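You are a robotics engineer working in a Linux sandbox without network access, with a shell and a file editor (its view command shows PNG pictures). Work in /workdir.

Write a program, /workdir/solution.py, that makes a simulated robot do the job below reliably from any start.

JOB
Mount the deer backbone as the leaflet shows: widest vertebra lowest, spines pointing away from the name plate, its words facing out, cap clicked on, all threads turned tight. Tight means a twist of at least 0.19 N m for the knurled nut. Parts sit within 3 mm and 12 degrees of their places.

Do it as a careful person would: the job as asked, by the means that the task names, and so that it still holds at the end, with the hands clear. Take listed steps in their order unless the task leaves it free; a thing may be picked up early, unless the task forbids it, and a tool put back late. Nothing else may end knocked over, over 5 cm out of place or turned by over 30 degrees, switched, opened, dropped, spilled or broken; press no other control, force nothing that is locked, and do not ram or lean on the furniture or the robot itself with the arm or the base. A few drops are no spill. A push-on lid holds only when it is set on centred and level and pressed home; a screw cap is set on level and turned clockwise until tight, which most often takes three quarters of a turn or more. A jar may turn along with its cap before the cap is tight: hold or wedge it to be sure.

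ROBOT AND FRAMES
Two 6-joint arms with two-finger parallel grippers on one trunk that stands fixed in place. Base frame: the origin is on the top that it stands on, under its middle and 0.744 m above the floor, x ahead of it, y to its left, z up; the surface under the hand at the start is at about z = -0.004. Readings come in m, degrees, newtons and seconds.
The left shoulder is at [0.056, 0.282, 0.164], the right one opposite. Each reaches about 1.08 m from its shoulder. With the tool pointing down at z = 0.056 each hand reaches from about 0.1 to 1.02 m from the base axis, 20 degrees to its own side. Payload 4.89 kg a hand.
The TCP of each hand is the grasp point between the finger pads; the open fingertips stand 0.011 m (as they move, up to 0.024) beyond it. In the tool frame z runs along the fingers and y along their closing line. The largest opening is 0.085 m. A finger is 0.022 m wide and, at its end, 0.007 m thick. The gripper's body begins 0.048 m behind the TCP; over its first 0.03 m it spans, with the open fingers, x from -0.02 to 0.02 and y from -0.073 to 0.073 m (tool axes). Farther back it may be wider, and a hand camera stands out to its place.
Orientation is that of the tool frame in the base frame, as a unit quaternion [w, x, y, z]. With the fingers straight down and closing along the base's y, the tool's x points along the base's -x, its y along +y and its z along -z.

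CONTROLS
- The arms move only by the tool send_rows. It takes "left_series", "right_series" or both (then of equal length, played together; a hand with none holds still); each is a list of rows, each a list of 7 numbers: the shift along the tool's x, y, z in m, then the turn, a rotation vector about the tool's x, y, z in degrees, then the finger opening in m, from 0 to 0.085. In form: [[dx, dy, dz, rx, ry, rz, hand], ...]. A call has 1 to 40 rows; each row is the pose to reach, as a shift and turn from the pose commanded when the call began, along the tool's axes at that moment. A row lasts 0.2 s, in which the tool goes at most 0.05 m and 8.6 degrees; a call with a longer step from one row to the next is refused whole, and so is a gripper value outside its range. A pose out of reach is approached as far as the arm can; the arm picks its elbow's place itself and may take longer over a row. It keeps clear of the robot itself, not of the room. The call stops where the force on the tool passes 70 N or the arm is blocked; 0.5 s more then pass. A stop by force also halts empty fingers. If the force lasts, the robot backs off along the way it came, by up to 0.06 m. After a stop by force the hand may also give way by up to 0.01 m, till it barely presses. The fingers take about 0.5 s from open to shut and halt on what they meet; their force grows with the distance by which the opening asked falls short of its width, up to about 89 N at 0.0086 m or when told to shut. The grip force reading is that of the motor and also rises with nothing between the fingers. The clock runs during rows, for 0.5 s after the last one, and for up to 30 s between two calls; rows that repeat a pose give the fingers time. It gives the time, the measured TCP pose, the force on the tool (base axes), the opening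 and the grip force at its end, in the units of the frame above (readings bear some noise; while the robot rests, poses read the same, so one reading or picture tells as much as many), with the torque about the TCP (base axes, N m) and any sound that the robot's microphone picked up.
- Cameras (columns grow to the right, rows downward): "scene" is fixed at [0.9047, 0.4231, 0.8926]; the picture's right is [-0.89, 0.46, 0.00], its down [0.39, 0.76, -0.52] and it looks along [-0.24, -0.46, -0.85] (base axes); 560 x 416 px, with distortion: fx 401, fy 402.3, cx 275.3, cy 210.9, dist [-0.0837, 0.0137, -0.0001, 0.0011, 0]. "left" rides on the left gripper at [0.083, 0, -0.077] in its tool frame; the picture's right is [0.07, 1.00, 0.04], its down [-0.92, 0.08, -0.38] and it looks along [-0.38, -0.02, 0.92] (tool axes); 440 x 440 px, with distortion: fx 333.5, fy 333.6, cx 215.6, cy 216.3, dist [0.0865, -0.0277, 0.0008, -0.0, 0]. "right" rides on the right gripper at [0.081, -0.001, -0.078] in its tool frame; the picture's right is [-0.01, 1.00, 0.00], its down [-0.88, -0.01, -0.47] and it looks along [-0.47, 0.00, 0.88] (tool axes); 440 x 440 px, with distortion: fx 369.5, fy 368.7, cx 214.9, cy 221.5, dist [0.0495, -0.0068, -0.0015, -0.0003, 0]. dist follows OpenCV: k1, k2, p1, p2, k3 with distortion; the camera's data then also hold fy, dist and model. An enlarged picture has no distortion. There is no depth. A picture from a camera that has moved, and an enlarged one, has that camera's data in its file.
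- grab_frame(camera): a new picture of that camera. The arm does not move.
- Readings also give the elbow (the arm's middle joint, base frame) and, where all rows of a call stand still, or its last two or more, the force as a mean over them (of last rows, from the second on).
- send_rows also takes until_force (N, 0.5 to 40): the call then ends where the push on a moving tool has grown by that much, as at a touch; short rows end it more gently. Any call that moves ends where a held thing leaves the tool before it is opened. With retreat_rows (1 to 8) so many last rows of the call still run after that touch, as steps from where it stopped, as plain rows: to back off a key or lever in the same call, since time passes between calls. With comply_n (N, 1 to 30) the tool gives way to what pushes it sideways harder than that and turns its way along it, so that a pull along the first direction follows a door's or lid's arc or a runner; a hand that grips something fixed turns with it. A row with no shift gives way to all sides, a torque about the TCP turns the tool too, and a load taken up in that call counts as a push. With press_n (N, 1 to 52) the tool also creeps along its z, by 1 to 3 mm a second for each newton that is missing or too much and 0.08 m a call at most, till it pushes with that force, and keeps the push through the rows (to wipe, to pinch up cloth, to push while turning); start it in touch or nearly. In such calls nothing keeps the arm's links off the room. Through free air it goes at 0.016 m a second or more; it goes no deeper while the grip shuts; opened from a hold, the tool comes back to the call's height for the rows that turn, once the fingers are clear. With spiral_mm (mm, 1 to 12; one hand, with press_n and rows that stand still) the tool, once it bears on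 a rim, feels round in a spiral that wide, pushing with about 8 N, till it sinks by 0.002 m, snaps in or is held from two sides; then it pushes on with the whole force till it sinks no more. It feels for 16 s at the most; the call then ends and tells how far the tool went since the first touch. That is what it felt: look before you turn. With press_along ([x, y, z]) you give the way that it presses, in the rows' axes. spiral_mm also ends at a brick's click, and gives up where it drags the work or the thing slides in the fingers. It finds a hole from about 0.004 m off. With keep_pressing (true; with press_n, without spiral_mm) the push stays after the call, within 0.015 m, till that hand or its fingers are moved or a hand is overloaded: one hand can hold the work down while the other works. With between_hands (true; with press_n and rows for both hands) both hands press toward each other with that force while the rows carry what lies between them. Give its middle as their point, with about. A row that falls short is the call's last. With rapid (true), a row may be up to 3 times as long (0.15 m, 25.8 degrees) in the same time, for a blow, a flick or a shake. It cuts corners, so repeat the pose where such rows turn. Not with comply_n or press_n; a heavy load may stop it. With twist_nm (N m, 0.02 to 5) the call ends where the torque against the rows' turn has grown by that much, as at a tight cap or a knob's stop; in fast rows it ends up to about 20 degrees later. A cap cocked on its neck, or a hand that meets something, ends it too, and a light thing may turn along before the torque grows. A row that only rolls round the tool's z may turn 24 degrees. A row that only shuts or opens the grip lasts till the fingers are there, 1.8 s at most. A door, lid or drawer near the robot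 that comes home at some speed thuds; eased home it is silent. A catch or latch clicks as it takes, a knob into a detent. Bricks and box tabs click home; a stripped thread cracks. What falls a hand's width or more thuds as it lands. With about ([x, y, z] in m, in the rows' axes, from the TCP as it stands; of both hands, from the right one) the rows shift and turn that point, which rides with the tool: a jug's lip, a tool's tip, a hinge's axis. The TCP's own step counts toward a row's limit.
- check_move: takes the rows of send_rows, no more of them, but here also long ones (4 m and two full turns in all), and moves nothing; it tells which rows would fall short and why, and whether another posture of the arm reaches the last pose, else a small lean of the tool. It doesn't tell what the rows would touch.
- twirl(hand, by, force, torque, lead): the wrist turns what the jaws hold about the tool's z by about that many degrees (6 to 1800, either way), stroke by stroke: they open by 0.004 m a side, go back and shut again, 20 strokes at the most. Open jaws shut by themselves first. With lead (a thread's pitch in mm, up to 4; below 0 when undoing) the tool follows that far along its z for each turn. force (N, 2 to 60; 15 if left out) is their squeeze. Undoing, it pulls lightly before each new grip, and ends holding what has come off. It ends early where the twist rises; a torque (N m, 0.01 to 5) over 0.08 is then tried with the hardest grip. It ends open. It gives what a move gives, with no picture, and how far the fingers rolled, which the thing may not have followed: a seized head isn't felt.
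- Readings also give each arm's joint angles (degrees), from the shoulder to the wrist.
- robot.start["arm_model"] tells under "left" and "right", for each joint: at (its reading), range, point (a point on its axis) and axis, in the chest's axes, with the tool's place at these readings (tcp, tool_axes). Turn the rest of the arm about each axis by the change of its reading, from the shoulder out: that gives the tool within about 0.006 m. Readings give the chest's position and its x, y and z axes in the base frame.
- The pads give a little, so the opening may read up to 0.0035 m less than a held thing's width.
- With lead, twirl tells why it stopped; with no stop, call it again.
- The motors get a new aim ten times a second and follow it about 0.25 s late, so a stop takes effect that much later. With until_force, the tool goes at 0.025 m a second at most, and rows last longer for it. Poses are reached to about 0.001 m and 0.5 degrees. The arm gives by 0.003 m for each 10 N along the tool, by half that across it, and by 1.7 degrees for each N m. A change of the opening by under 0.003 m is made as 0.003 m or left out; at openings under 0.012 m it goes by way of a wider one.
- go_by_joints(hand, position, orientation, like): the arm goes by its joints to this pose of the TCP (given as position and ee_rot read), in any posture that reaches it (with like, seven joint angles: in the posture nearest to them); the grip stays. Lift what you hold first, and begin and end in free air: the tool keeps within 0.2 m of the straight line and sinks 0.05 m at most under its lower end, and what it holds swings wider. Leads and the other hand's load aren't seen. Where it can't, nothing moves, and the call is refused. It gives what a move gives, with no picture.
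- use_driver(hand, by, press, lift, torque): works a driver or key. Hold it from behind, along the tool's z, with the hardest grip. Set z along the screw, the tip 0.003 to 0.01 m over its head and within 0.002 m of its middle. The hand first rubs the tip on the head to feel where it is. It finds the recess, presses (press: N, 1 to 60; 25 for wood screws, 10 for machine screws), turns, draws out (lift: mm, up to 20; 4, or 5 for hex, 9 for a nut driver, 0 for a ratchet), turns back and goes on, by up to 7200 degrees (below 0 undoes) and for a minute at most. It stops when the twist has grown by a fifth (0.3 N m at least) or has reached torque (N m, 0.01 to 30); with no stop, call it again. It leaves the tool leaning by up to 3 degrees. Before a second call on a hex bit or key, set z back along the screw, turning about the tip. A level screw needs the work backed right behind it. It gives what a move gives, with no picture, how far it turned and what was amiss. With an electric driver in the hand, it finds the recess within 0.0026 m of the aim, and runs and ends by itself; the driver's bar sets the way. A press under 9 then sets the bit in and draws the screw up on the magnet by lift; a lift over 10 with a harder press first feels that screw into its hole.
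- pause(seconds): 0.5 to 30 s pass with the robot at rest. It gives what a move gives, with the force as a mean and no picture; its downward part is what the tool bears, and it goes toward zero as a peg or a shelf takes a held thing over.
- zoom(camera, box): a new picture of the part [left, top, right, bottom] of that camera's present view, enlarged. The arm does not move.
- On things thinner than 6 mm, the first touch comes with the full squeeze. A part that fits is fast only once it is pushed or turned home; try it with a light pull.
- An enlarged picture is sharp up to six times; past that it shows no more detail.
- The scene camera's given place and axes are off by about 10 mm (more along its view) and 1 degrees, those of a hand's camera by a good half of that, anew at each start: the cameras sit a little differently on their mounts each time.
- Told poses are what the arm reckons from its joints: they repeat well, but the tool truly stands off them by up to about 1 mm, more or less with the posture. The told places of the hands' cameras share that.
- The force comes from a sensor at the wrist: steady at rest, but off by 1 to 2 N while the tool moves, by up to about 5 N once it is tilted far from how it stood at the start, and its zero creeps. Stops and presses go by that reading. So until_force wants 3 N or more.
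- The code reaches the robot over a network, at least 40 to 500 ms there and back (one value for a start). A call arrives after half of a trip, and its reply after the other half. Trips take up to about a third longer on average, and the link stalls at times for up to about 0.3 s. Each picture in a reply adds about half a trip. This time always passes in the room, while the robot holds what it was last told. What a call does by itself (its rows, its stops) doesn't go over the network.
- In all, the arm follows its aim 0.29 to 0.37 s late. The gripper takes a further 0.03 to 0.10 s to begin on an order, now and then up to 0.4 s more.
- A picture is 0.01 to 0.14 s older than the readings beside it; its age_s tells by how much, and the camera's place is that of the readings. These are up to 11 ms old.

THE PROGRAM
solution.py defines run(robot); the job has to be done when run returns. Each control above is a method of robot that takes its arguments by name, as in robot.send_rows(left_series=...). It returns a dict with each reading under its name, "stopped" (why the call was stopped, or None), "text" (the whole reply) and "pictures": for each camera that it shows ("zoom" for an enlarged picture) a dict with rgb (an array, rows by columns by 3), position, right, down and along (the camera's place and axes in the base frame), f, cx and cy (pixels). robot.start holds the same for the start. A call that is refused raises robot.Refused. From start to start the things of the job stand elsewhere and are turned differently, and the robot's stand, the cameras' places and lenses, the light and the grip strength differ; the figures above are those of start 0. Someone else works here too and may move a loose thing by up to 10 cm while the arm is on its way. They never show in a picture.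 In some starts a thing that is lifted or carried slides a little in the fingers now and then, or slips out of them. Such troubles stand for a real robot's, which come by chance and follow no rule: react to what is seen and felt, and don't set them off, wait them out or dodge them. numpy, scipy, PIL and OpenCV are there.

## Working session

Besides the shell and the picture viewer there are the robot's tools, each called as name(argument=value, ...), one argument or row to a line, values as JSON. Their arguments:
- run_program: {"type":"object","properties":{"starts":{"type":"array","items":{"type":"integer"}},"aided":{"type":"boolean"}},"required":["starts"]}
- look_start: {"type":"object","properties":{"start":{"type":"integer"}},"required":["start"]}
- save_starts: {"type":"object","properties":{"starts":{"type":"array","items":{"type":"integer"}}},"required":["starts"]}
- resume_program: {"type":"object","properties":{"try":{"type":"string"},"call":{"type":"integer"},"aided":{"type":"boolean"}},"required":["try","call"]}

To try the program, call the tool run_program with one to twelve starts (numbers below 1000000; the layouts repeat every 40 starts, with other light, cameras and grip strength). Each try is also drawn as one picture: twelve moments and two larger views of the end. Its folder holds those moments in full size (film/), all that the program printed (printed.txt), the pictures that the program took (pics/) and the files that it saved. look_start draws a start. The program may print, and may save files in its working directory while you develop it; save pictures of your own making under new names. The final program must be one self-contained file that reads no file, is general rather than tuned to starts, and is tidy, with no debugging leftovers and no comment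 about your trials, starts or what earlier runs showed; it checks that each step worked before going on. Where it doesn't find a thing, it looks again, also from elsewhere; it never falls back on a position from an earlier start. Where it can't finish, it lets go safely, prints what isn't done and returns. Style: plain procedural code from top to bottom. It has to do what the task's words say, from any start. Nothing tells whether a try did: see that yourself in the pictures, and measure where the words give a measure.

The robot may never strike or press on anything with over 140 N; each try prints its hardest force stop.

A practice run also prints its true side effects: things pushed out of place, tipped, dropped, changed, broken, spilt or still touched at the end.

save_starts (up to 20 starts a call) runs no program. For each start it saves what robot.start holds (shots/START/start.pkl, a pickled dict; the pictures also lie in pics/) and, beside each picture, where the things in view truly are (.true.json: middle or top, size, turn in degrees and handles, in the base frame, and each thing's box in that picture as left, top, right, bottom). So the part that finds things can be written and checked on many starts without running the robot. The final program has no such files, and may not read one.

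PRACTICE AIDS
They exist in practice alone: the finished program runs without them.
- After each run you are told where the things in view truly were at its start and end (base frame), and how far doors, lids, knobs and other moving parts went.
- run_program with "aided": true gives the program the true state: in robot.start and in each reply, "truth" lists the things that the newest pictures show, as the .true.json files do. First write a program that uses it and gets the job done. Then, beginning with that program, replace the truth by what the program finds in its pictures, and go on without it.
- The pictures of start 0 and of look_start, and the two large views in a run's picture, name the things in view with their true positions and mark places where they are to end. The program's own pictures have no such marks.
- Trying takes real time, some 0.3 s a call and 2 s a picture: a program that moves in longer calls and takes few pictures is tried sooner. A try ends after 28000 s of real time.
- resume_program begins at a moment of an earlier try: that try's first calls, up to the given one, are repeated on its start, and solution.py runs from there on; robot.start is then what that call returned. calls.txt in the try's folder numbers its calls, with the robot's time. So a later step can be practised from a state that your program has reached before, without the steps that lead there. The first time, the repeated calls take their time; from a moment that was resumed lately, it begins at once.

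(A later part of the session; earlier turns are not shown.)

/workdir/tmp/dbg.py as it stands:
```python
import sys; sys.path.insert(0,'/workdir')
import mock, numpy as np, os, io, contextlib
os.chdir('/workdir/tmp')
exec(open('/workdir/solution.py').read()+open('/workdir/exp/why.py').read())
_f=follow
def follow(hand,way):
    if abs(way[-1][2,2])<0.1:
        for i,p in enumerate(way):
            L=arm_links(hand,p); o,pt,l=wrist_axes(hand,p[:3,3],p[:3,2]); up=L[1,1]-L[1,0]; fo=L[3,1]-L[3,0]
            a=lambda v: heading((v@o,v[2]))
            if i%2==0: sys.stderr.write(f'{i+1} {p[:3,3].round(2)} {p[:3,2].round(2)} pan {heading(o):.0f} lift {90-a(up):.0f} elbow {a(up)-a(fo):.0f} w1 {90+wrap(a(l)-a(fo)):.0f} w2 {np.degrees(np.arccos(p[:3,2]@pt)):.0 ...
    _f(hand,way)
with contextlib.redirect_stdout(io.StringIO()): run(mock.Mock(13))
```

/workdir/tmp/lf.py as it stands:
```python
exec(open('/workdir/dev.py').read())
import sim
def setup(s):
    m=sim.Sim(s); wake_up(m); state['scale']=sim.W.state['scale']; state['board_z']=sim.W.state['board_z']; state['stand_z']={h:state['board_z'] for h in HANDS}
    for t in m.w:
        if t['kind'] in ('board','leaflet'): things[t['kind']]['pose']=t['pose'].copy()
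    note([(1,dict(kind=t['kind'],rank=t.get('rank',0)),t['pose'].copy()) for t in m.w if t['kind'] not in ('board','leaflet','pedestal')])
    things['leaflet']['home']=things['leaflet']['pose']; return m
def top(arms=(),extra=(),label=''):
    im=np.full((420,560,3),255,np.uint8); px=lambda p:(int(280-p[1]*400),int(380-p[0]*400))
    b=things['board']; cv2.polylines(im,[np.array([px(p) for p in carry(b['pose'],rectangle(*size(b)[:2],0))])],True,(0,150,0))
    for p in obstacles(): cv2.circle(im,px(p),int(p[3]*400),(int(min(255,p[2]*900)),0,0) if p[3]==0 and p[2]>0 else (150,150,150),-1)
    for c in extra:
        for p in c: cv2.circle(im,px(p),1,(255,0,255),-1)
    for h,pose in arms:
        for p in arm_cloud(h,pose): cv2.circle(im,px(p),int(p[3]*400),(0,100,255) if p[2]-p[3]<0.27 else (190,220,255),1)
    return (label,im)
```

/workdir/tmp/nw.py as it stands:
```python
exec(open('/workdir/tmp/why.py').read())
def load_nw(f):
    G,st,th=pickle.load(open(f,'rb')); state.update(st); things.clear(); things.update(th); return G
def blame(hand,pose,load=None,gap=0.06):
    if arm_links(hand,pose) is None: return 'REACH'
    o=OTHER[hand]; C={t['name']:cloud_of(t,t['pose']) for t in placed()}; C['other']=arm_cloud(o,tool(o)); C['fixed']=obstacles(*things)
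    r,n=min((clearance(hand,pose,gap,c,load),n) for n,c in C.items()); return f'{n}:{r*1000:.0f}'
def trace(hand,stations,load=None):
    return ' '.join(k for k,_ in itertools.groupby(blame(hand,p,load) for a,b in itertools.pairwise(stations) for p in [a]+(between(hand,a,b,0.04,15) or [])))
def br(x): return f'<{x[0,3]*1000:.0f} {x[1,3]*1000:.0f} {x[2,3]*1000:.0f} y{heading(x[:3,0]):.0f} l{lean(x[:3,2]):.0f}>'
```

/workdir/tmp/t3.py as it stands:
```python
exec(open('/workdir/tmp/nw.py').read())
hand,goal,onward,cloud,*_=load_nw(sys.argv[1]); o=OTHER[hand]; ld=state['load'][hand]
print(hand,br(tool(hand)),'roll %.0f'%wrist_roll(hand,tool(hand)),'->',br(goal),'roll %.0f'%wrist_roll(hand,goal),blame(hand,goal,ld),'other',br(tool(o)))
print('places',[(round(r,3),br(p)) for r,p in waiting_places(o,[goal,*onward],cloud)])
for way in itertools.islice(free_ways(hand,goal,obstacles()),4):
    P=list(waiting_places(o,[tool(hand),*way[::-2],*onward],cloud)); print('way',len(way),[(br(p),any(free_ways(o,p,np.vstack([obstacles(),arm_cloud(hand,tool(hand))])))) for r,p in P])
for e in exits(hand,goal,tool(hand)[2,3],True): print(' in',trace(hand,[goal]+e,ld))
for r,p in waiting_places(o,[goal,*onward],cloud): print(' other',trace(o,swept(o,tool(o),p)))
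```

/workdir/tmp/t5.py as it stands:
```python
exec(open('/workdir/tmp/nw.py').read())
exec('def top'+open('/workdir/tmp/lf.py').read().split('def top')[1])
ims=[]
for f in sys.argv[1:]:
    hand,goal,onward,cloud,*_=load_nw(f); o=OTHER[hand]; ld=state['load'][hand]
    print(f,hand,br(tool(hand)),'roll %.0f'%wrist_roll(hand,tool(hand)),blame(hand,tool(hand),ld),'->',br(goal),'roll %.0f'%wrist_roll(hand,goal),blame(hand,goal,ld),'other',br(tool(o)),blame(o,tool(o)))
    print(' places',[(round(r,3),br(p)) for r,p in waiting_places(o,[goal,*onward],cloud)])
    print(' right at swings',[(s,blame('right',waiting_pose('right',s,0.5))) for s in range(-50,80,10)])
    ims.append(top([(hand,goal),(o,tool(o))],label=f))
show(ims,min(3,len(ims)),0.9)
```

```bash
cd /workdir && cat tmp/out200[12].txt; ls tmp/s2002; python tmp/t5.py $(ls tmp/s2002/noway* | head -1) | cut -c1-400; python tmp/t3.py $(ls tmp/s2002/noway* | head -1) | cut -c1-220 | grep -v "^ in"; tail -16 tmp/s2002/log.txt | cut -c1-140; grep -n -B1 -A12 "^def beyond\|^def leaflet_shape\|^def cloud_of\|^def cloud_distance" src/*.py | cut -d- -f3- | head -70
```

```text
  MIX 0 15 8 stand [474. -87.] -48
  SIM released plate from 0.0 up [0. 0. 1.]
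The backbone is mounted.
t 928.9000000000002 calls 650 views 185 cpu 57
START 2001 sim time 929 calls 362 ref 0 cpu 57.8 on 14 leaflet [0. 0.]
log.txt
noway447.pkl
tmp/s2002/noway447.pkl left <177 113 384 y175 l180> roll -40 cap:114 -> <426 -114 457 y66 l172> roll 74 cap:80 other <267 -675 664 y107 l180> leaflet:-5
 places [(np.float64(0.082), '<360 -286 664 y180 l180>'), (np.float64(0.041), '<360 -286 384 y180 l180>'), (0.09, '<388 -425 384 y155 l180>'), (np.float64(0.059), '<296 -191 664 y-160 l180>'), (np.float64(0.088), '<177 -113 664 y-135 l180>'), (np.float64(0.086), '<177 -113 384 y-135 l180>')]
 right at swings [(-50, 'cap:61'), (-40, 'cap:61'), (-30, 'cap:61'), (-20, 'cap:61'), (-10, 'cap:61'), (0, 'cap:61'), (10, 'cap:61'), (20, 'leaflet:-6'), (30, 'leaflet:-14'), (40, 'leaflet:-19'), (50, 'leaflet:-19'), (60, 'leaflet:-15'), (70, 'leaflet:-9')]
left <177 113 384 y175 l180> roll -40 -> <426 -114 457 y66 l172> roll 74 cap:80 other <267 -675 664 y107 l180>
places [(np.float64(0.082), '<360 -286 664 y180 l180>'), (np.float64(0.041), '<360 -286 384 y180 l180>'), (0.09, '<388 -425 384 y155 l180>'), (np.float64(0.059), '<296 -191 664 y-160 l180>'), (np.float64(0.088), '<177 -1
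way 15 [('<360 -286 664 y180 l180>', False), ('<360 -286 384 y180 l180>', False), ('<388 -425 384 y155 l180>', False), ('<296 -191 664 y-160 l180>', False), ('<177 -113 664 y-135 l180>', False)]
way 16 [('<360 -286 664 y180 l180>', False), ('<360 -286 384 y180 l180>', False), ('<388 -425 384 y155 l180>', False), ('<296 -191 664 y-160 l180>', False), ('<177 -113 664 y-135 l180>', False)]
way 16 [('<360 -286 664 y180 l180>', False), ('<360 -286 384 y180 l180>', False), ('<388 -425 384 y155 l180>', False), ('<296 -191 664 y-160 l180>', False), ('<177 -113 664 y-135 l180>', False)]
way 16 [('<360 -286 664 y180 l180>', False), ('<360 -286 384 y180 l180>', False), ('<388 -425 384 y155 l180>', False), ('<296 -191 664 y-160 l180>', False), ('<177 -113 664 y-135 l180>', False)]
 other leaflet:-5 leaflet:-11 leaflet:-15 leaflet:-19 leaflet:-20 leaflet:-19 leaflet:-15 leaflet:-9 leaflet:-4 cap:61
 other leaflet:-5 leaflet:-11 leaflet:-15 leaflet:-20 leaflet:-21 leaflet:-22 leaflet:-19 leaflet:-14 leaflet:-11 leaflet:-5 cap:85 cap:87 cap:89 cap:90 cap:92 cap:93
 other leaflet:-5 leaflet:-13 leaflet:-17 leaflet:-22 leaflet:-24 leaflet:-23 leaflet:-21 leaflet:-16 leaflet:-12 leaflet:-6 fixed:81
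 other leaflet:-5 leaflet:-10 leaflet:-15 leaflet:-18 leaflet:-20 leaflet:-21 leaflet:-19 leaflet:-17 leaflet:-11 leaflet:-7 leaflet:-0 cap:60 cap:61
 other leaflet:-5 leaflet:-11 leaflet:-15 leaflet:-18 leaflet:-20 leaflet:-21 leaflet:-19 leaflet:-17 leaflet:-10 leaflet:-6 cap:60 cap:61
 other leaflet:-5 leaflet:-12 leaflet:-16 leaflet:-21 leaflet:-22 leaflet:-21 leaflet:-18 leaflet:-12 leaflet:-6 cap:78 cap:80 cap:81 cap:82 cap:84 cap:86 cap:87 cap:88 cap:89 cap:90 other:89 other:70
  561.7 c436     = search [] cpu 0.0
  561.7 c436   make_plan vertebra 6
  561.7 c436     = make_plan {cost=3.8011 hand=right grasp={pose=<-0.0 16.5 21.6 y180.0 l180.0> width=0.0605 gap=0.0735 cost=0.0000 final=Tr
  561.7 c436   leaflet_refuge {cost=3.8011 hand=right grasp={pose=<-0.0 16.5 21.6 y180.0 l180.0> width=0.0605 gap=0.0735 cost=0.0000 final=T
  561.7 c436     = leaflet_refuge <261.0 -152.8 -5.0 y135.6 l0.0> cpu 3.3
  561.7 c436   move_leaflet <261.0 -152.8 -5.0 y135.6 l0.0>
  567.0 c438     . r 21  <266.9 -674.8 664.2 y107.0 l180.0> g38.1/38.1 G 60 F [0, 0, 0] Q 0    
  570.2 c440     . l 12  <120.5 -210.9 295.5 y131.8 l144.5> g40.0/40.0 G 60 F [0, 0, 0] Q 0    
  573.1 c441     . l 11 {'until_force': 4} <148.3 -202.7 254.8 y131.9 l144.4> g40.0/40.0 G 60 F [0, 0, 0] Q 0    
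  574.1 c442     . l 1  <148.3 -202.7 254.8 y131.9 l144.4> g0.0/0.0 G 60 F [0, 0, 0] Q 0    
  576.0 c443     . l 6  <115.5 -217.8 254.8 y125.3 l144.6> g0.0/0.0 G 60 F [0, 0, 0] Q 0    
  577.0 c444     . l 1  <115.5 -217.8 254.8 y125.3 l144.6> g40.0/40.0 G 60 F [0, 0, 0] Q 0    
  578.3 c445     . l 3  <86.9 -222.6 295.5 y125.3 l144.6> g40.0/40.0 G 60 F [0, 0, 0] Q 0    
  578.3 c445     measure_leaflet
  581.7 c447       . l 13  <177.1 113.4 384.2 y175.0 l180.0> g85.0/85.0 G 60 F [0, 0, 0] Q 0    
  581.7 c447       STUCK left <426.2 -113.7 456.6 y65.6 l172.0>

src/a_base.py:100:def cloud_distance(a, b):
    return (cdist(a[:, :3], b[:, :3]) - a[:, 3:] - b[:, 3]).min()




src/b_things.py:96:def leaflet_shape():
    return [np.vstack([rectangle(420.00, 1, 1), rectangle(420.00, 1, 263.00, 150.00)])], []


def board_shape():
    return [block(823.5, 303.7, -0.1, 0)], []


def pedestal_shape():
    return [lathe((7, -8), (7, 0))], []


# For each kind: its shape, how closely that follows the real thing, and the spacing of its obstacle points.


src/b_things.py:175:def cloud_of(thing, pose):
    return balls(carry(pose, shape_of(thing)['cloud'] * scale_of(thing)), 0.0)


def placed(*but):
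    """The things whose places are known, but for the board and those named."""
    return [thing for name, thing in things.items() if thing['pose'] is not None and name not in ('board', *but)]


src/b_things.py:184:def beyond(name, points):
    """How far outside the outline of the board or of the stand's slate the points lie; below zero within it."""
    thing = things[name]
    return (np.abs(carry(inverse(thing['pose']), points)[..., :2]) - size(thing)[:2] / 2).max(-1)


def ground(points, margin=0.0):
    """The height of what lies under the points: the stand's slate, the board or the table."""
    on_slate = things['stand']['pose'] is not None and beyond('stand', points) < min(margin, MM)
    return state['board_z'] + np.where(on_slate, SLATE_TOP * state['scale'], -BOARD_THICKNESS * (beyond('board', points) > margin))
```

View /workdir/tmp/m.png

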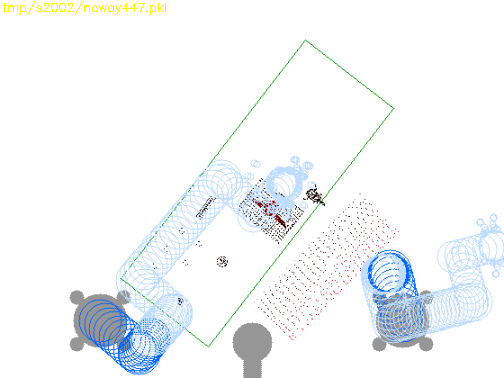

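```bash
cd /workdir && ps aux | grep -E "sim.py|xargs" | grep -v grep | head; ls; wc -l src/*.py; cat tmp/batch1.txt | tail -40
```

```text
agent     4125  0.0  0.0   3660  2416 ?        S    19:19   0:00 xargs -P2 -I{} sh -c OR=${OR-1} timeout 900 python sim.py {} > tmp/out{}.txt 2>&1
agent     4377  0.0  0.1   5260  4192 ?        S    19:32   0:00 sh -c OR=${OR-1} timeout 900 python sim.py 2002 > tmp/out2002.txt 2>&1
agent     4378  0.0  0.0   7696  3268 ?        S    19:32   0:00 timeout 900 python sim.py 2002
agent     4599  0.0  0.1   5260  4136 ?        S    19:42   0:00 sh -c OR=${OR-1} timeout 900 python sim.py 2012 > tmp/out2012.txt 2>&1
agent     4600  0.0  0.0   7696  3240 ?        S    19:42   0:00 timeout 900 python sim.py 2012
__pycache__
all.sh
build.sh
dev.py
ds.py
ed.py
exp
lg.sh
lv.py
mock.py
mont.py
mx.sh
old
opt.py
pics
res.py
runs
shots
sim.py
slow.sh
solution.py
src
start0
tmp
tq.sh
   103 src/a_base.py
   195 src/b_things.py
   396 src/c_arm.py
   101 src/d_look.py
   177 src/e_fit.py
   251 src/f_find.py
   259 src/g_survey.py
   216 src/h_plan.py
    96 src/i_leaflet.py
   557 src/j_work.py
  2351 total
```

```bash
cd /workdir && cat src/i_leaflet.py
```

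```text
# ---------------------------------------------------------------- the leaflet, which may stand in an arm's way

def leaflet_path(goal):
    start = things['leaflet']['pose']
    swing, count = wrap(heading(goal[:3, 0]) - heading(start[:3, 0])), 2 + int(apart(start, goal)[0] / 0.025)
    return [upright(start[:3, 3] * (1 - s) + goal[:3, 3] * s, heading(start[:3, 0]) + swing * s) for s in np.linspace(0, 1, count)]


def leaflet_room(pose, cloud):
    """How far the leaflet, with the foot plate behind it, keeps from the board and from everything else."""
    corners = rectangle(0.42, 0.193, 0, 0.0965)
    foot = carry(pose, np.vstack([line(a, b, 0.02) for a, b in zip(corners, np.roll(corners, 1, 0))]))
    rim = carry(pose, line([-0.21, 0.15, 0.263], [0.21, 0.15, 0.263], 0.02))
    return min(beyond('board', foot).min(), cloud_distance(balls(np.vstack([foot, rim]), 0.0), cloud))


def leaflet_grips(path):
    """Ways to take the leaflet along the path by its top edge: hand, grasp, the tool's poses and the room taken."""
    rest = obstacles('leaflet')
    scenes = [np.vstack([rest, cloud_of(things['leaflet'], pose)]) for pose in path]
    holds = sorted(itertools.product((0, 0.06, -0.06, 0.12, -0.12, 0.18, -0.18), (0, 20, 40, -20)),
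                   key=lambda hold: abs(hold[0]) + abs(hold[1]) / 400)
    for room, (x, tilt), hand, azimuth in itertools.product((0.012, 0.004), holds, HANDS, (0, 180)):
        grasp = shift(x, 0.15, 0.263) @ turn(EX, -30) @ hand_down((0, 0, 0), azimuth, tilt) @ shift(z=0.004)
        poses = [pose @ grasp for pose in path] + [pose @ grasp @ shift(z=-0.05) for pose in (path[0], path[-1])]
        if all(clearance(hand, pose, 0.04, scene) > room for pose, scene in zip(poses, scenes + [scenes[0], scenes[-1]])):
            if any(waiting_places(OTHER[hand], poses, np.vstack(scenes), 0.04)):
                yield hand, grasp, poses, np.vstack(scenes)


def measure_leaflet():
    """Look at the leaflet's two lower corners."""
    leaflet, views = things['leaflet'], []
    for x in (-0.15, 0.15):
        point, front = carry(leaflet['pose'], [x, 0.03, 0.05]), heading(-leaflet['pose'][:3, 1])
        for hand in sorted(HANDS, key=lambda hand: hand not in state['stand_z']):
            state['gap'][hand] = WIDE_OPEN
            view = look(hand, point, None, 0.55, (15, 30, 42), front + np.arange(-80, 81, 20))
            if view:
                views.append(view)
                break
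    pose = find_leaflet(views, leaflet['pose']) if views else None
    if pose is None:
        raise Trouble('the leaflet is not where it was')
    leaflet['pose'] = pose


def move_leaflet(goal):
    """Slide the leaflet to the goal by its top edge."""
    leaflet = things['leaflet']
    path = leaflet_path(goal)
    leaflet['trail'].append(leaflet['pose'])
    for hand, grasp, poses, sweep in leaflet_grips(path):
        state['gap'][hand] = 0.04
        if go(hand, path[0] @ grasp @ shift(z=-0.05), poses, sweep):
            break
    else:
        raise Trouble('there is no free way to the leaflet')
    try:
        if slide(hand, path[0] @ grasp, 0.005, until_force=4)['stopped']:
            raise Trouble('the fingers met something on their way to the leaflet')
        set_gap(hand, 0.0)
        way = [state['aim'][hand]] + [shift(z=3 * MM) @ pose @ grasp for pose in path] + [path[-1] @ grasp]
        play(hand, [pose for a, b in itertools.pairwise(way) for pose in between(hand, a, b, 0.013)])
        pose = tool(hand) @ inverse(grasp)
        leaflet['pose'] = upright([*pose[:2, 3], goal[2, 3]], heading(pose[:3, 0]))
    finally:
        set_gap(hand, 0.04)
        slide(hand, state['aim'][hand] @ shift(z=-0.05), 0.02)
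        measure_leaflet()


def can_slide(goal):
    """Whether the leaflet has room on its way to the goal and a hand can take it there."""
    path, cloud = leaflet_path(goal), obstacles('leaflet')
    rooms = [leaflet_room(pose, cloud) for pose in path]
    return min(rooms) > min(0.01, rooms[0], rooms[-1]) - 2 * MM and any(leaflet_grips(path))


def leaflet_refuge(plan):
    """A place behind the board where the leaflet is out of this plan's way and hinders the rest least; else None."""
    leaflet, board, cloud = things['leaflet'], things['board']['pose'], obstacles('leaflet')
    later = [mounting_plan(part, part['pose'], {}) for part in placed() if part['name'] in PARTS and not part['mounted']]
    yaw, options = heading(leaflet['home'][:3, 0]), []
    yaws = yaw, yaw + wrap(2 * (heading(board[:3, 0]) - yaw)) / 2
    for x, y, yaw in itertools.product(np.arange(-0.2, 0.29, 0.04), np.arange(-0.07, 0.025, 0.01), yaws):
        pose = upright(carry(upright(leaflet['home'][:3, 3], yaws[1]), [x, y, 0]), yaw)
        room = leaflet_room(pose, cloud)
        if room > 6 * MM and not hinders(pose, plan['hand'], plan['poses']):
            nearby = [pose @ shift(*offset) for offset in ring(0.015, 0, 4)]
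            hindrance = [np.mean([hinders(near, each['hand'], each['poses']) for near in nearby]) for each in [plan] + later if each]
            if hindrance[0] < 0.6:
                options.append((3 * hindrance[0] + sum(hindrance) + 2 * (room < 0.012) + apart(pose, leaflet['pose'])[0], pose))
    return next((pose for _, pose in sorted(options, key=lambda option: option[0]) if can_slide(pose)), None)
```

```bash
cd /workdir && cat src/c_arm.py
```

```text
# ---------------------------------------------------------------- the arms' shape

UPPER_ARM, FOREARM, WRIST_LINK, WRIST_OFFSET, TOOL_LENGTH = 0.425, 0.392, 0.1, 0.134, 0.242
LINK_RADII = np.array([0.062, 0.056, 0.056, 0.057, 0.046, 0.046, 0.043])
ROLL_LIMIT = 171.0
WIDE_OPEN = 0.085
PALM = 0.048  # behind the TCP
GIVE = 0.5 * MM  # per newton
PACES = (1.0, 0.45, 0.25)
WAITING_PLACES = list(itertools.product((0, 25, -20, 50, -45, 75), (0.5, 0.22)))  # swing and height


def fingertip(gap):
    """How far the fingertips stand beyond the TCP at this opening."""
    return np.sqrt(0.057 ** 2 - (gap / 2 - 0.006) ** 2) - 0.033


def wrist_axes(hand, position, pointing):
    """The arm's outward direction, its pitch axis and the direction of its last link."""
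    reach = position - TOOL_LENGTH * pointing - state['shoulder'][hand]
    swing = np.arctan2(reach[1], reach[0]) + SIDE[hand] * np.arcsin(min(1, WRIST_OFFSET / np.hypot(*reach[:2])))
    outward = np.array([np.cos(swing), np.sin(swing), 0])
    pitch = np.array([-outward[1], outward[0], 0])
    return outward, pitch, unit(cross(pointing, pitch))


def wrist_roll(hand, pose):
    link = wrist_axes(hand, pose[:3, 3], pose[:3, 2])[2]
    return np.degrees(np.arctan2(link @ pose[:3, 1], -link @ pose[:3, 0]))


def rolled_pose(hand, position, pointing, roll):
    link = wrist_axes(hand, position, pointing)[2]
    return frame(np.column_stack([-link, cross(link, pointing), pointing]), position) @ turn(EZ, roll)


def arm_links(hand, pose, strict=True):
    """The ends of the arm's links at this tool pose; None where the posture is out of reach or awkward."""
    position, pointing = pose[:3, 3], pose[:3, 2]
    outward, pitch, link = wrist_axes(hand, position, pointing)
    base, inward = state['shoulder'][hand], -SIDE[hand] * pitch
    wrist = position - TOOL_LENGTH * pointing
    knuckle = wrist - WRIST_LINK * link
    out, up = (knuckle - base) @ outward, knuckle[2] - base[2]
    span = np.hypot(out, up)
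    rise = np.arctan2(up, out) + np.arccos(min(1, (UPPER_ARM ** 2 + span ** 2 - FOREARM ** 2) / (2 * UPPER_ARM * span)))
    elbow = base + UPPER_ARM * (np.cos(rise) * outward + np.sin(rise) * EZ)
    forearm_end = knuckle - WRIST_OFFSET * inward
    fore = forearm_end - elbow
    bend = wrap(heading((link @ outward, link[2])) - heading((fore @ outward, fore[2])))
    if strict and (not 0.17 < span < 0.8 or abs(pointing @ pitch) > 0.93 or not -125 < bend < 165
                   or (wrist - base) @ outward < 0.11 or abs(wrist_roll(hand, pose)) > ROLL_LIMIT):
        return None
    return np.array([[base, base + 0.14 * inward], [base + 0.138 * inward, elbow + 0.138 * inward],
                     [elbow, elbow + 0.14 * inward], [elbow, forearm_end], [forearm_end, knuckle],
                     [knuckle - 0.02 * link, wrist], [wrist - 0.02 * pointing, position - 0.125 * pointing]])


def hand_boxes(gap):
    """The gripper as boxes in the tool frame: low corner and high corner."""
    tip, half = fingertip(gap), gap / 2
    finger = np.array([[[-0.011, half, tip - 0.02], [0.011, half + 0.0075, tip]],
                       [[-0.011, half, tip - 0.04], [0.011, half + 0.015, tip - 0.018]],
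                       [[-0.02, half, tip - 0.07], [0.02, half + 0.034, tip - 0.035]],
                       [[-0.02, half, -0.085], [0.02, max(0.066, half + 0.032), tip - 0.055]]])
    mirrored = finger.copy()
    mirrored[:, :, 1] = -finger[:, ::-1, 1]
    body = [[[-0.02, -0.04, -0.09], [0.02, 0.04, -PALM]], [[-0.062, -0.03, -0.135], [0.04, 0.03, -0.078]],
            [[0.04, -0.02, -0.125], [0.112, 0.02, -0.066]]]
    return np.concatenate([finger, mirrored, body])


def box_corners(boxes):
    return np.array([[box[i, 0], box[j, 1], box[k, 2]] for box in boxes for i in (0, 1) for j in (0, 1) for k in (0, 1)])


def box_distance(points, boxes):
    outside = np.maximum(np.maximum(boxes[:, None, 0] - points, points - boxes[:, None, 1]), 0)
    return np.sqrt((outside ** 2).sum(-1))


def link_distance(points, links):
    start, along = links[:, None, 0], links[:, None, 1] - links[:, None, 0]
    share = np.clip(((points - start) * along).sum(-1) / (along ** 2).sum(-1), 0, 1)
    return np.sqrt(((points - start - share[..., None] * along) ** 2).sum(-1))


def elbow_distance(points, links):
    """How far points are from the drum that houses the elbow."""
    offsets = points - links[1, 1]
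    aside = np.abs(offsets @ unit(links[0, 1] - links[0, 0]))
    radial = np.sqrt(np.abs((offsets ** 2).sum(-1) - aside ** 2))
    return np.hypot(np.maximum(radial - 0.08, 0), np.maximum(aside - 0.078, 0))


def link_cloud(hand, pose):
    return np.vstack([balls(line(a, b, 0.02), radius) for (a, b), radius in zip(arm_links(hand, pose, False), LINK_RADII)])


def arm_cloud(hand, pose):
    return np.vstack([link_cloud(hand, pose), balls(carry(pose, box_corners(hand_boxes(WIDE_OPEN))), 0.012)])


def obstacles(*but):
    """A cloud of the things, but for those named, and of the robot's mast and the feet of its arms.

    A stand that has to be found anew still counts where it was last seen.
    """
    clouds = [balls(line([0, 0, 0], [0, 0, 0.06], 0.03), 0.056), balls(line([-0.005, 0, 0.1], [-0.165, 0, 0.8], 0.02), 0.025)]
    for shoulder in state['shoulder'].values():
        foot = shoulder * [1, 1, 0]
        clouds += [balls(line(foot, shoulder, 0.03), 0.075), balls(foot + rectangle(0.13, 0.13, 0), 0.022)]
    stand, places = things['stand'], [(thing, thing['pose']) for thing in placed(*but)]
    if stand['pose'] is None and 'last' in stand and 'stand' not in but:
        places += [(stand, stand['last'])] + riders(stand['last'])
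    return np.vstack(clouds + [cloud_of(thing, pose) for thing, pose in places])


def clearance(hand, pose, gap, cloud, load=None):
    """Free room round the fingers at this pose. The bulkier parts of the robot count as nearer than they are.

    The upper arm counts only where it all but touches a thing, since the leaflet may stand right before a shoulder.
    """
    links = arm_links(hand, pose)
    if links is None:
        return -1.0
    points, radii = cloud[:, :3], cloud[:, 3]
    high = points[:, 2] + radii > min(0.08, links[2:, :, 2].min() - 0.09)
    rooms = link_distance(points[high], links) - LINK_RADII[:, None]
    rooms[2] = np.minimum(rooms[2], elbow_distance(points[high], links))
    rooms -= radii[high] + 0.008
    graze = rooms[:2, (radii[high] == 0) | (points[high, 2] > 0.3)].min(initial=1)
    boxes = hand_boxes(gap)
    margins = np.array([0, 0, 0.002, 0.004] * 2 + [0.004] * 3)
    corners = carry(pose, box_corners(boxes[margins > 0]))
    room = min(rooms[2:].min(initial=1), graze if graze < 0 else 1,
               (link_distance(corners, links[:4]) - LINK_RADII[:4, None]).min() - 0.01,
               corners[:, 2].min() - state['board_z'] - 0.005,
               (links[3:, :, 2] - LINK_RADII[3:, None]).min() - state['board_z'] - 0.02)
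    if load is not None:
        boxes, margins = np.concatenate([boxes, [load]]), np.r_[margins, 0]
    local = carry(inverse(pose), points)
    near = (np.abs(local - [0.025, 0, -0.04]) - radii[:, None]).max(1) < 0.13
    return min(room, (box_distance(local[near], boxes) - margins[:, None] - radii[near]).min(initial=1))


# ---------------------------------------------------------------- moving

def call(name, **arguments):
    try:
        reply = getattr(state['robot'], name)(**arguments)
    except state['robot'].Refused as refusal:
        raise Trouble(f'the robot refused a call: {refusal}')
    state['read'].update({key: value for key, value in reply.items() if key.startswith(HANDS)})
    state['heard'] += str(reply.get('heard') or '')
    return reply


def tool(hand):
    w, x, y, z = state['read'][hand + '_ee_rot']
    return frame(Rotation.from_quat([x, y, z, w]).as_matrix(), state['read'][hand + '_position'])


def opening(hand):
    return state['read'][hand + '_finger_gap']


def force(hand):
    return np.array(state['read'][hand + '_wrist_force'])


def between(hand, a, b, step=0.045, angle=7.5):
    """Poses from a to b: straight in position, and with the wrist never rolled past its limit."""
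    rolls = wrist_roll(hand, a), wrist_roll(hand, b)
    count = int(np.ceil(max(apart(a, b)[0] / step, apart(a, b)[1] / angle, 1)))
    for _ in range(6):
        poses = [rolled_pose(hand, a[:3, 3] * (1 - s) + b[:3, 3] * s, unit(a[:3, 2] * (1 - s) + b[:3, 2] * s),
                             rolls[0] * (1 - s) + rolls[1] * s) for s in np.arange(count + 1) / count]
        cosine = min((np.sum(p[:3, :3] * q[:3, :3]) - 1) / 2 for p, q in zip(poses, poses[1:]))
        sharpest = np.degrees(np.arccos(np.clip(cosine, -1, 1)))
        if sharpest < angle + 0.8:
            return poses[1:]
        count = min(int(np.ceil(count * sharpest / angle)), 120)
    return None


def rows_through(hand, poses):
    """The rows for as many of these poses as one call can take."""
    back, rows = inverse(state['aim'][hand]), []
    for pose in poses[:40]:
        rotation = turn_vector(back @ pose)
        if rows and np.linalg.norm(rotation) > 165:
            break
        rows.append([*map(float, (back @ pose)[:3, 3]), *map(float, rotation), float(state['gap'][hand])])
    return rows


def play(hand, poses, **options):
    """Send the tool through these poses, one row each. Ends at the first stop."""
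    while True:
        rows = rows_through(hand, poses)
        reply = call('send_rows', **{hand + '_series': rows}, **options)
        goal, poses = poses[len(rows) - 1], poses[len(rows):]
        miss, (distance, angle) = inverse(goal) @ tool(hand), apart(goal, tool(hand))
        state['aim'][hand] = tool(hand)
        if reply['stopped']:
            return reply
        if distance > 0.008 + GIVE * np.linalg.norm(force(hand)) or angle > 5:
            raise Trouble('the arm fell short of its goal')
        state['aim'][hand] = goal @ shift(*miss[:3, 3] / 2) @ turn(turn_vector(miss), 0.5)
        if not poses:
            return reply


def slide(hand, goal, step=0.045, **options):
    """Move straight to the goal, without a search for a free way."""
    poses = between(hand, state['aim'][hand], goal, step)
    if poses is None:
        raise Trouble('the wrist cannot follow a straight move')
    return play(hand, poses, **options)


def pinpoint(hand, goal, tolerance=0.8 * MM):
    """Move straight to the goal and make up for what the arm falls short of it."""
    slide(hand, goal, 0.008)
    for _ in range(5):
        miss = goal[:3, 3] - tool(hand)[:3, 3]
        if not tolerance < np.linalg.norm(miss[:2]) < 4 * MM:
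            break
        slide(hand, shift(*0.7 * miss[:2]) @ state['aim'][hand])


def exits(hand, pose, height, thorough):
    """Ways out of a pose, each a list of stations. One of them rises to the given height."""
    roll, foot = wrist_roll(hand, pose), state['shoulder'][hand][:2]

    def raised(z, reach=0.78, pointing=pose[:3, 2], start=pose):
        outward = start[:2, 3] - foot
        place = foot + unit(outward) * min(reach, np.linalg.norm(outward))
        return rolled_pose(hand, np.r_[place, max(z, start[2, 3])], pointing, roll)

    top, back = state['board_z'] + 0.33, pose @ shift(z=-0.08)
    drawn_in = raised(top + 0.08, 0.4, -EZ)
    ways = [[], [raised(height, 1)], [raised(top)], [raised(top + 0.08, 0.72)], [raised(top, pointing=-EZ)], [drawn_in],
            [raised(top), drawn_in], [back, raised(top, start=back)], [back, raised(top, pointing=-EZ, start=back)]]
    for offset in ring(0.1, 0.06, 6) if thorough else ():
        sidestep = raised(0, pointing=-EZ, start=shift(*offset) @ pose)
        ways += [[sidestep], [sidestep, raised(top, pointing=-EZ, start=sidestep)]]
    return ways


def swept(hand, a, b):
    """Stations from a to b that lead the wrist round the shoulder instead of across it."""
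    ends = [(carry(pose, -TOOL_LENGTH * EZ) - state['shoulder'][hand]) * [1, 1, 0] for pose in (a, b)]
    swing = heading(ends[1]) - heading(ends[0])
    if abs(swing) < 35:
        return [a, b]
    pointing = unit(a[:3, 2] + b[:3, 2])
    wrist = carry(turn(EZ, swing / 2), unit(ends[0])) * np.linalg.norm(ends, axis=1).mean() + state['shoulder'][hand]
    position = np.r_[(wrist + TOOL_LENGTH * pointing)[:2], (a[2, 3] + b[2, 3]) / 2]
    midway = rolled_pose(hand, position, pointing, (wrist_roll(hand, a) + wrist_roll(hand, b)) / 2)
    return swept(hand, a, midway) + swept(hand, midway, b)[1:]


def free_ways(hand, goal, cloud, thorough=False, pace=1.0):
    """Ways to the goal that keep clear of the cloud, the shortest first. Each is a list of poses.

    At a slower pace the arm cuts corners less, so it may pass closer.
    """
    start, load = state['aim'][hand], state['load'][hand]
    gap = max(state['gap'][hand], min(WIDE_OPEN, opening(hand)))
    ends = [clearance(hand, pose, gap, cloud, load) for pose in (start, goal)]

    def free(stations):
        for a, b in itertools.pairwise(stations):
            for pose in between(hand, a, b, 0.02, 8) or [None]:
                if pose is None or clearance(hand, pose, gap, cloud, load) < min(0.02 * pace, *(
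                        room - 0.002 + (0.1 if room > -1 else 10) * np.linalg.norm(pose[:2, 3] - end[:2, 3])
                        for room, end in zip(ends, (start, goal)))):
                    return False
        return True

    outs, ins = ([[end] + way for way in exits(hand, end, height, thorough) if free([end] + way)]
                 for end, height in ((start, goal[2, 3]), (goal, start[2, 3])))
    for out, way_in in sorted(itertools.product(outs, ins), key=lambda pair: sum(
            effort(hand, b, a) + 0.1 for a, b in itertools.pairwise(pair[0] + pair[1][::-1]))):
        crossing = swept(hand, out[-1], way_in[-1])
        if free(crossing):
            legs = [between(hand, a, b, 0.045 * pace, 7.5 * pace) for a, b in itertools.pairwise(out + crossing[1:-1] + way_in[::-1])]
            if all(legs):
                yield [pose for leg in legs for pose in leg]


def effort(hand, goal, start=None):
    """About how many rows it takes to get to the goal."""
    start = state['aim'][hand] if start is None else start
    distance, angle = apart(start, goal)
    return max(distance / 0.045, angle / 7.5, abs(wrist_roll(hand, goal) - wrist_roll(hand, start)) / 7.5)


def follow(hand, way):
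    """Go this way, unless the robot says that the arm would not get through. Tells whether it went."""
    if 'fall short' in call('check_move', **{hand + '_series': rows_through(hand, way)})['text']:
        return False
    reply = play(hand, way + way[-1:])
    if reply['stopped']:
        raise Trouble(reply['stopped'])
    return True


def waiting_pose(hand, swing, height, roll=0.0):
    """The arm drawn in, swung out to its own side by so many degrees, with the hand this high over the shoulder."""
    offset = carry(turn(EZ, SIDE[hand] * swing), [0.3, -SIDE[hand] * WRIST_OFFSET, height])
    return rolled_pose(hand, state['shoulder'][hand] + offset, -EZ, roll)


def waiting_places(hand, poses, cloud, least=0.03, roll=0.0):
    """Where this arm can wait, clear of the cloud, while the other takes these poses: the room left, and the pose."""
    coming = np.vstack([arm_cloud(OTHER[hand], pose) for pose in poses])
    for swing, height in WAITING_PLACES:
        place = waiting_pose(hand, swing, height, roll)
        room = cloud_distance(arm_cloud(hand, place), coming)
        if room > least and (own_room := clearance(hand, place, WIDE_OPEN, cloud)) > -4 * MM:
            yield min(room, 0.09 if own_room > 0 else least), place


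def withdraw(hand, places, paces=PACES):
    """Take the arm, past the other, to the first of these places that it can reach. Tells whether there was one."""
    cloud = np.vstack([obstacles(), arm_cloud(OTHER[hand], tool(OTHER[hand]))])
    for pace in paces:
        for place in places if pace == 1 else places[:3]:
            ways = itertools.islice(free_ways(hand, place, cloud, pace < 1, pace), 6)
            if effort(hand, place) < 0.5 or any(follow(hand, way) for way in ways):
                return True
    return False


def make_way(hand, poses, cloud, paces=PACES):
    """Take this arm to a waiting place that leaves the other room for these poses. Tells whether there was one."""
    roll = np.clip(wrist_roll(hand, tool(hand)), -100, 100)
    places = list(waiting_places(hand, poses, cloud, roll=roll)) or list(waiting_places(hand, poses, cloud))
    places.sort(key=lambda entry: 0.001 * effort(hand, entry[1]) - entry[0])
    return withdraw(hand, [place for _, place in places], paces)


def stand_back():
    """Take both arms up and away from everything, the lower one first."""
    for hand in sorted(HANDS, key=lambda hand: tool(hand)[2, 3]) * 2:
        cloud = np.vstack([arm_cloud(OTHER[hand], tool(OTHER[hand]))] + [cloud_of(thing, thing['pose']) for thing in placed()])
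        places = [waiting_pose(hand, swing, height) for swing, height in WAITING_PLACES]
        rooms = [min(0.05, cloud_distance(arm_cloud(hand, place), cloud)) for place in places]
        withdraw(hand, [places[number] for number in np.argsort(np.negative(rooms), kind='stable') if rooms[number] > 0.015])
    state['clear'] = all(tool(hand)[2, 3] > state['board_z'] + 0.35 for hand in HANDS)


def go(hand, goal, onward, cloud, may_withdraw=True):
    """Move to the goal, with the other arm clear of the way, the onward poses and the cloud. Tells whether it could."""
    other = OTHER[hand]
    _, place = max(waiting_places(other, [goal, *onward], cloud), key=lambda entry: entry[0], default=(0, None))
    if place is None:
        return False
    for way in itertools.islice(free_ways(hand, goal, obstacles()), 4):
        if make_way(other, [tool(hand), *way[::-2], *onward], cloud, PACES[:1]) and follow(hand, way):
            return True
    way = next(free_ways(hand, goal, np.vstack([obstacles(), arm_cloud(other, place)]), True, PACES[not may_withdraw]), None)
    if way and withdraw(other, [place]) and follow(hand, way):
        return True
    return may_withdraw and make_way(hand, [tool(other), place], obstacles()) and go(hand, goal, onward, cloud, False)


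def travel(hand, goals, room=0.001):
    """Go to the first of the goals that is free and can be reached. Tells whether there was one."""
    cloud = obstacles()
    free = (goal for goal in goals if clearance(hand, goal, state['gap'][hand], cloud, state['load'][hand]) > room)
    return any(go(hand, goal, [shift(z=-0.06) @ goal], cloud) for goal in itertools.islice(free, 5))


def travel_to(hand, goal):
    if not travel(hand, [goal]):
        raise Trouble('there is no free way for the arm')


def set_gap(hand, gap):
    state['gap'][hand] = float(np.clip(gap, 0, WIDE_OPEN))
    return play(hand, [state['aim'][hand]])


def roll_by(hand, degrees, **options):
    """Roll the tool about its own axis."""
    count, aim = max(1, int(np.ceil(abs(degrees) / 24))), state['aim'][hand]
    rows = [[0, 0, 0, 0, 0, float(degrees * min(k + 1, count) / count), state['gap'][hand]] for k in range(count + 2)]
    reply = call('send_rows', **{hand + '_series': rows}, **options)
    state['aim'][hand] = aim @ turn(EZ, wrist_roll(hand, tool(hand)) - wrist_roll(hand, aim))
    return reply
```

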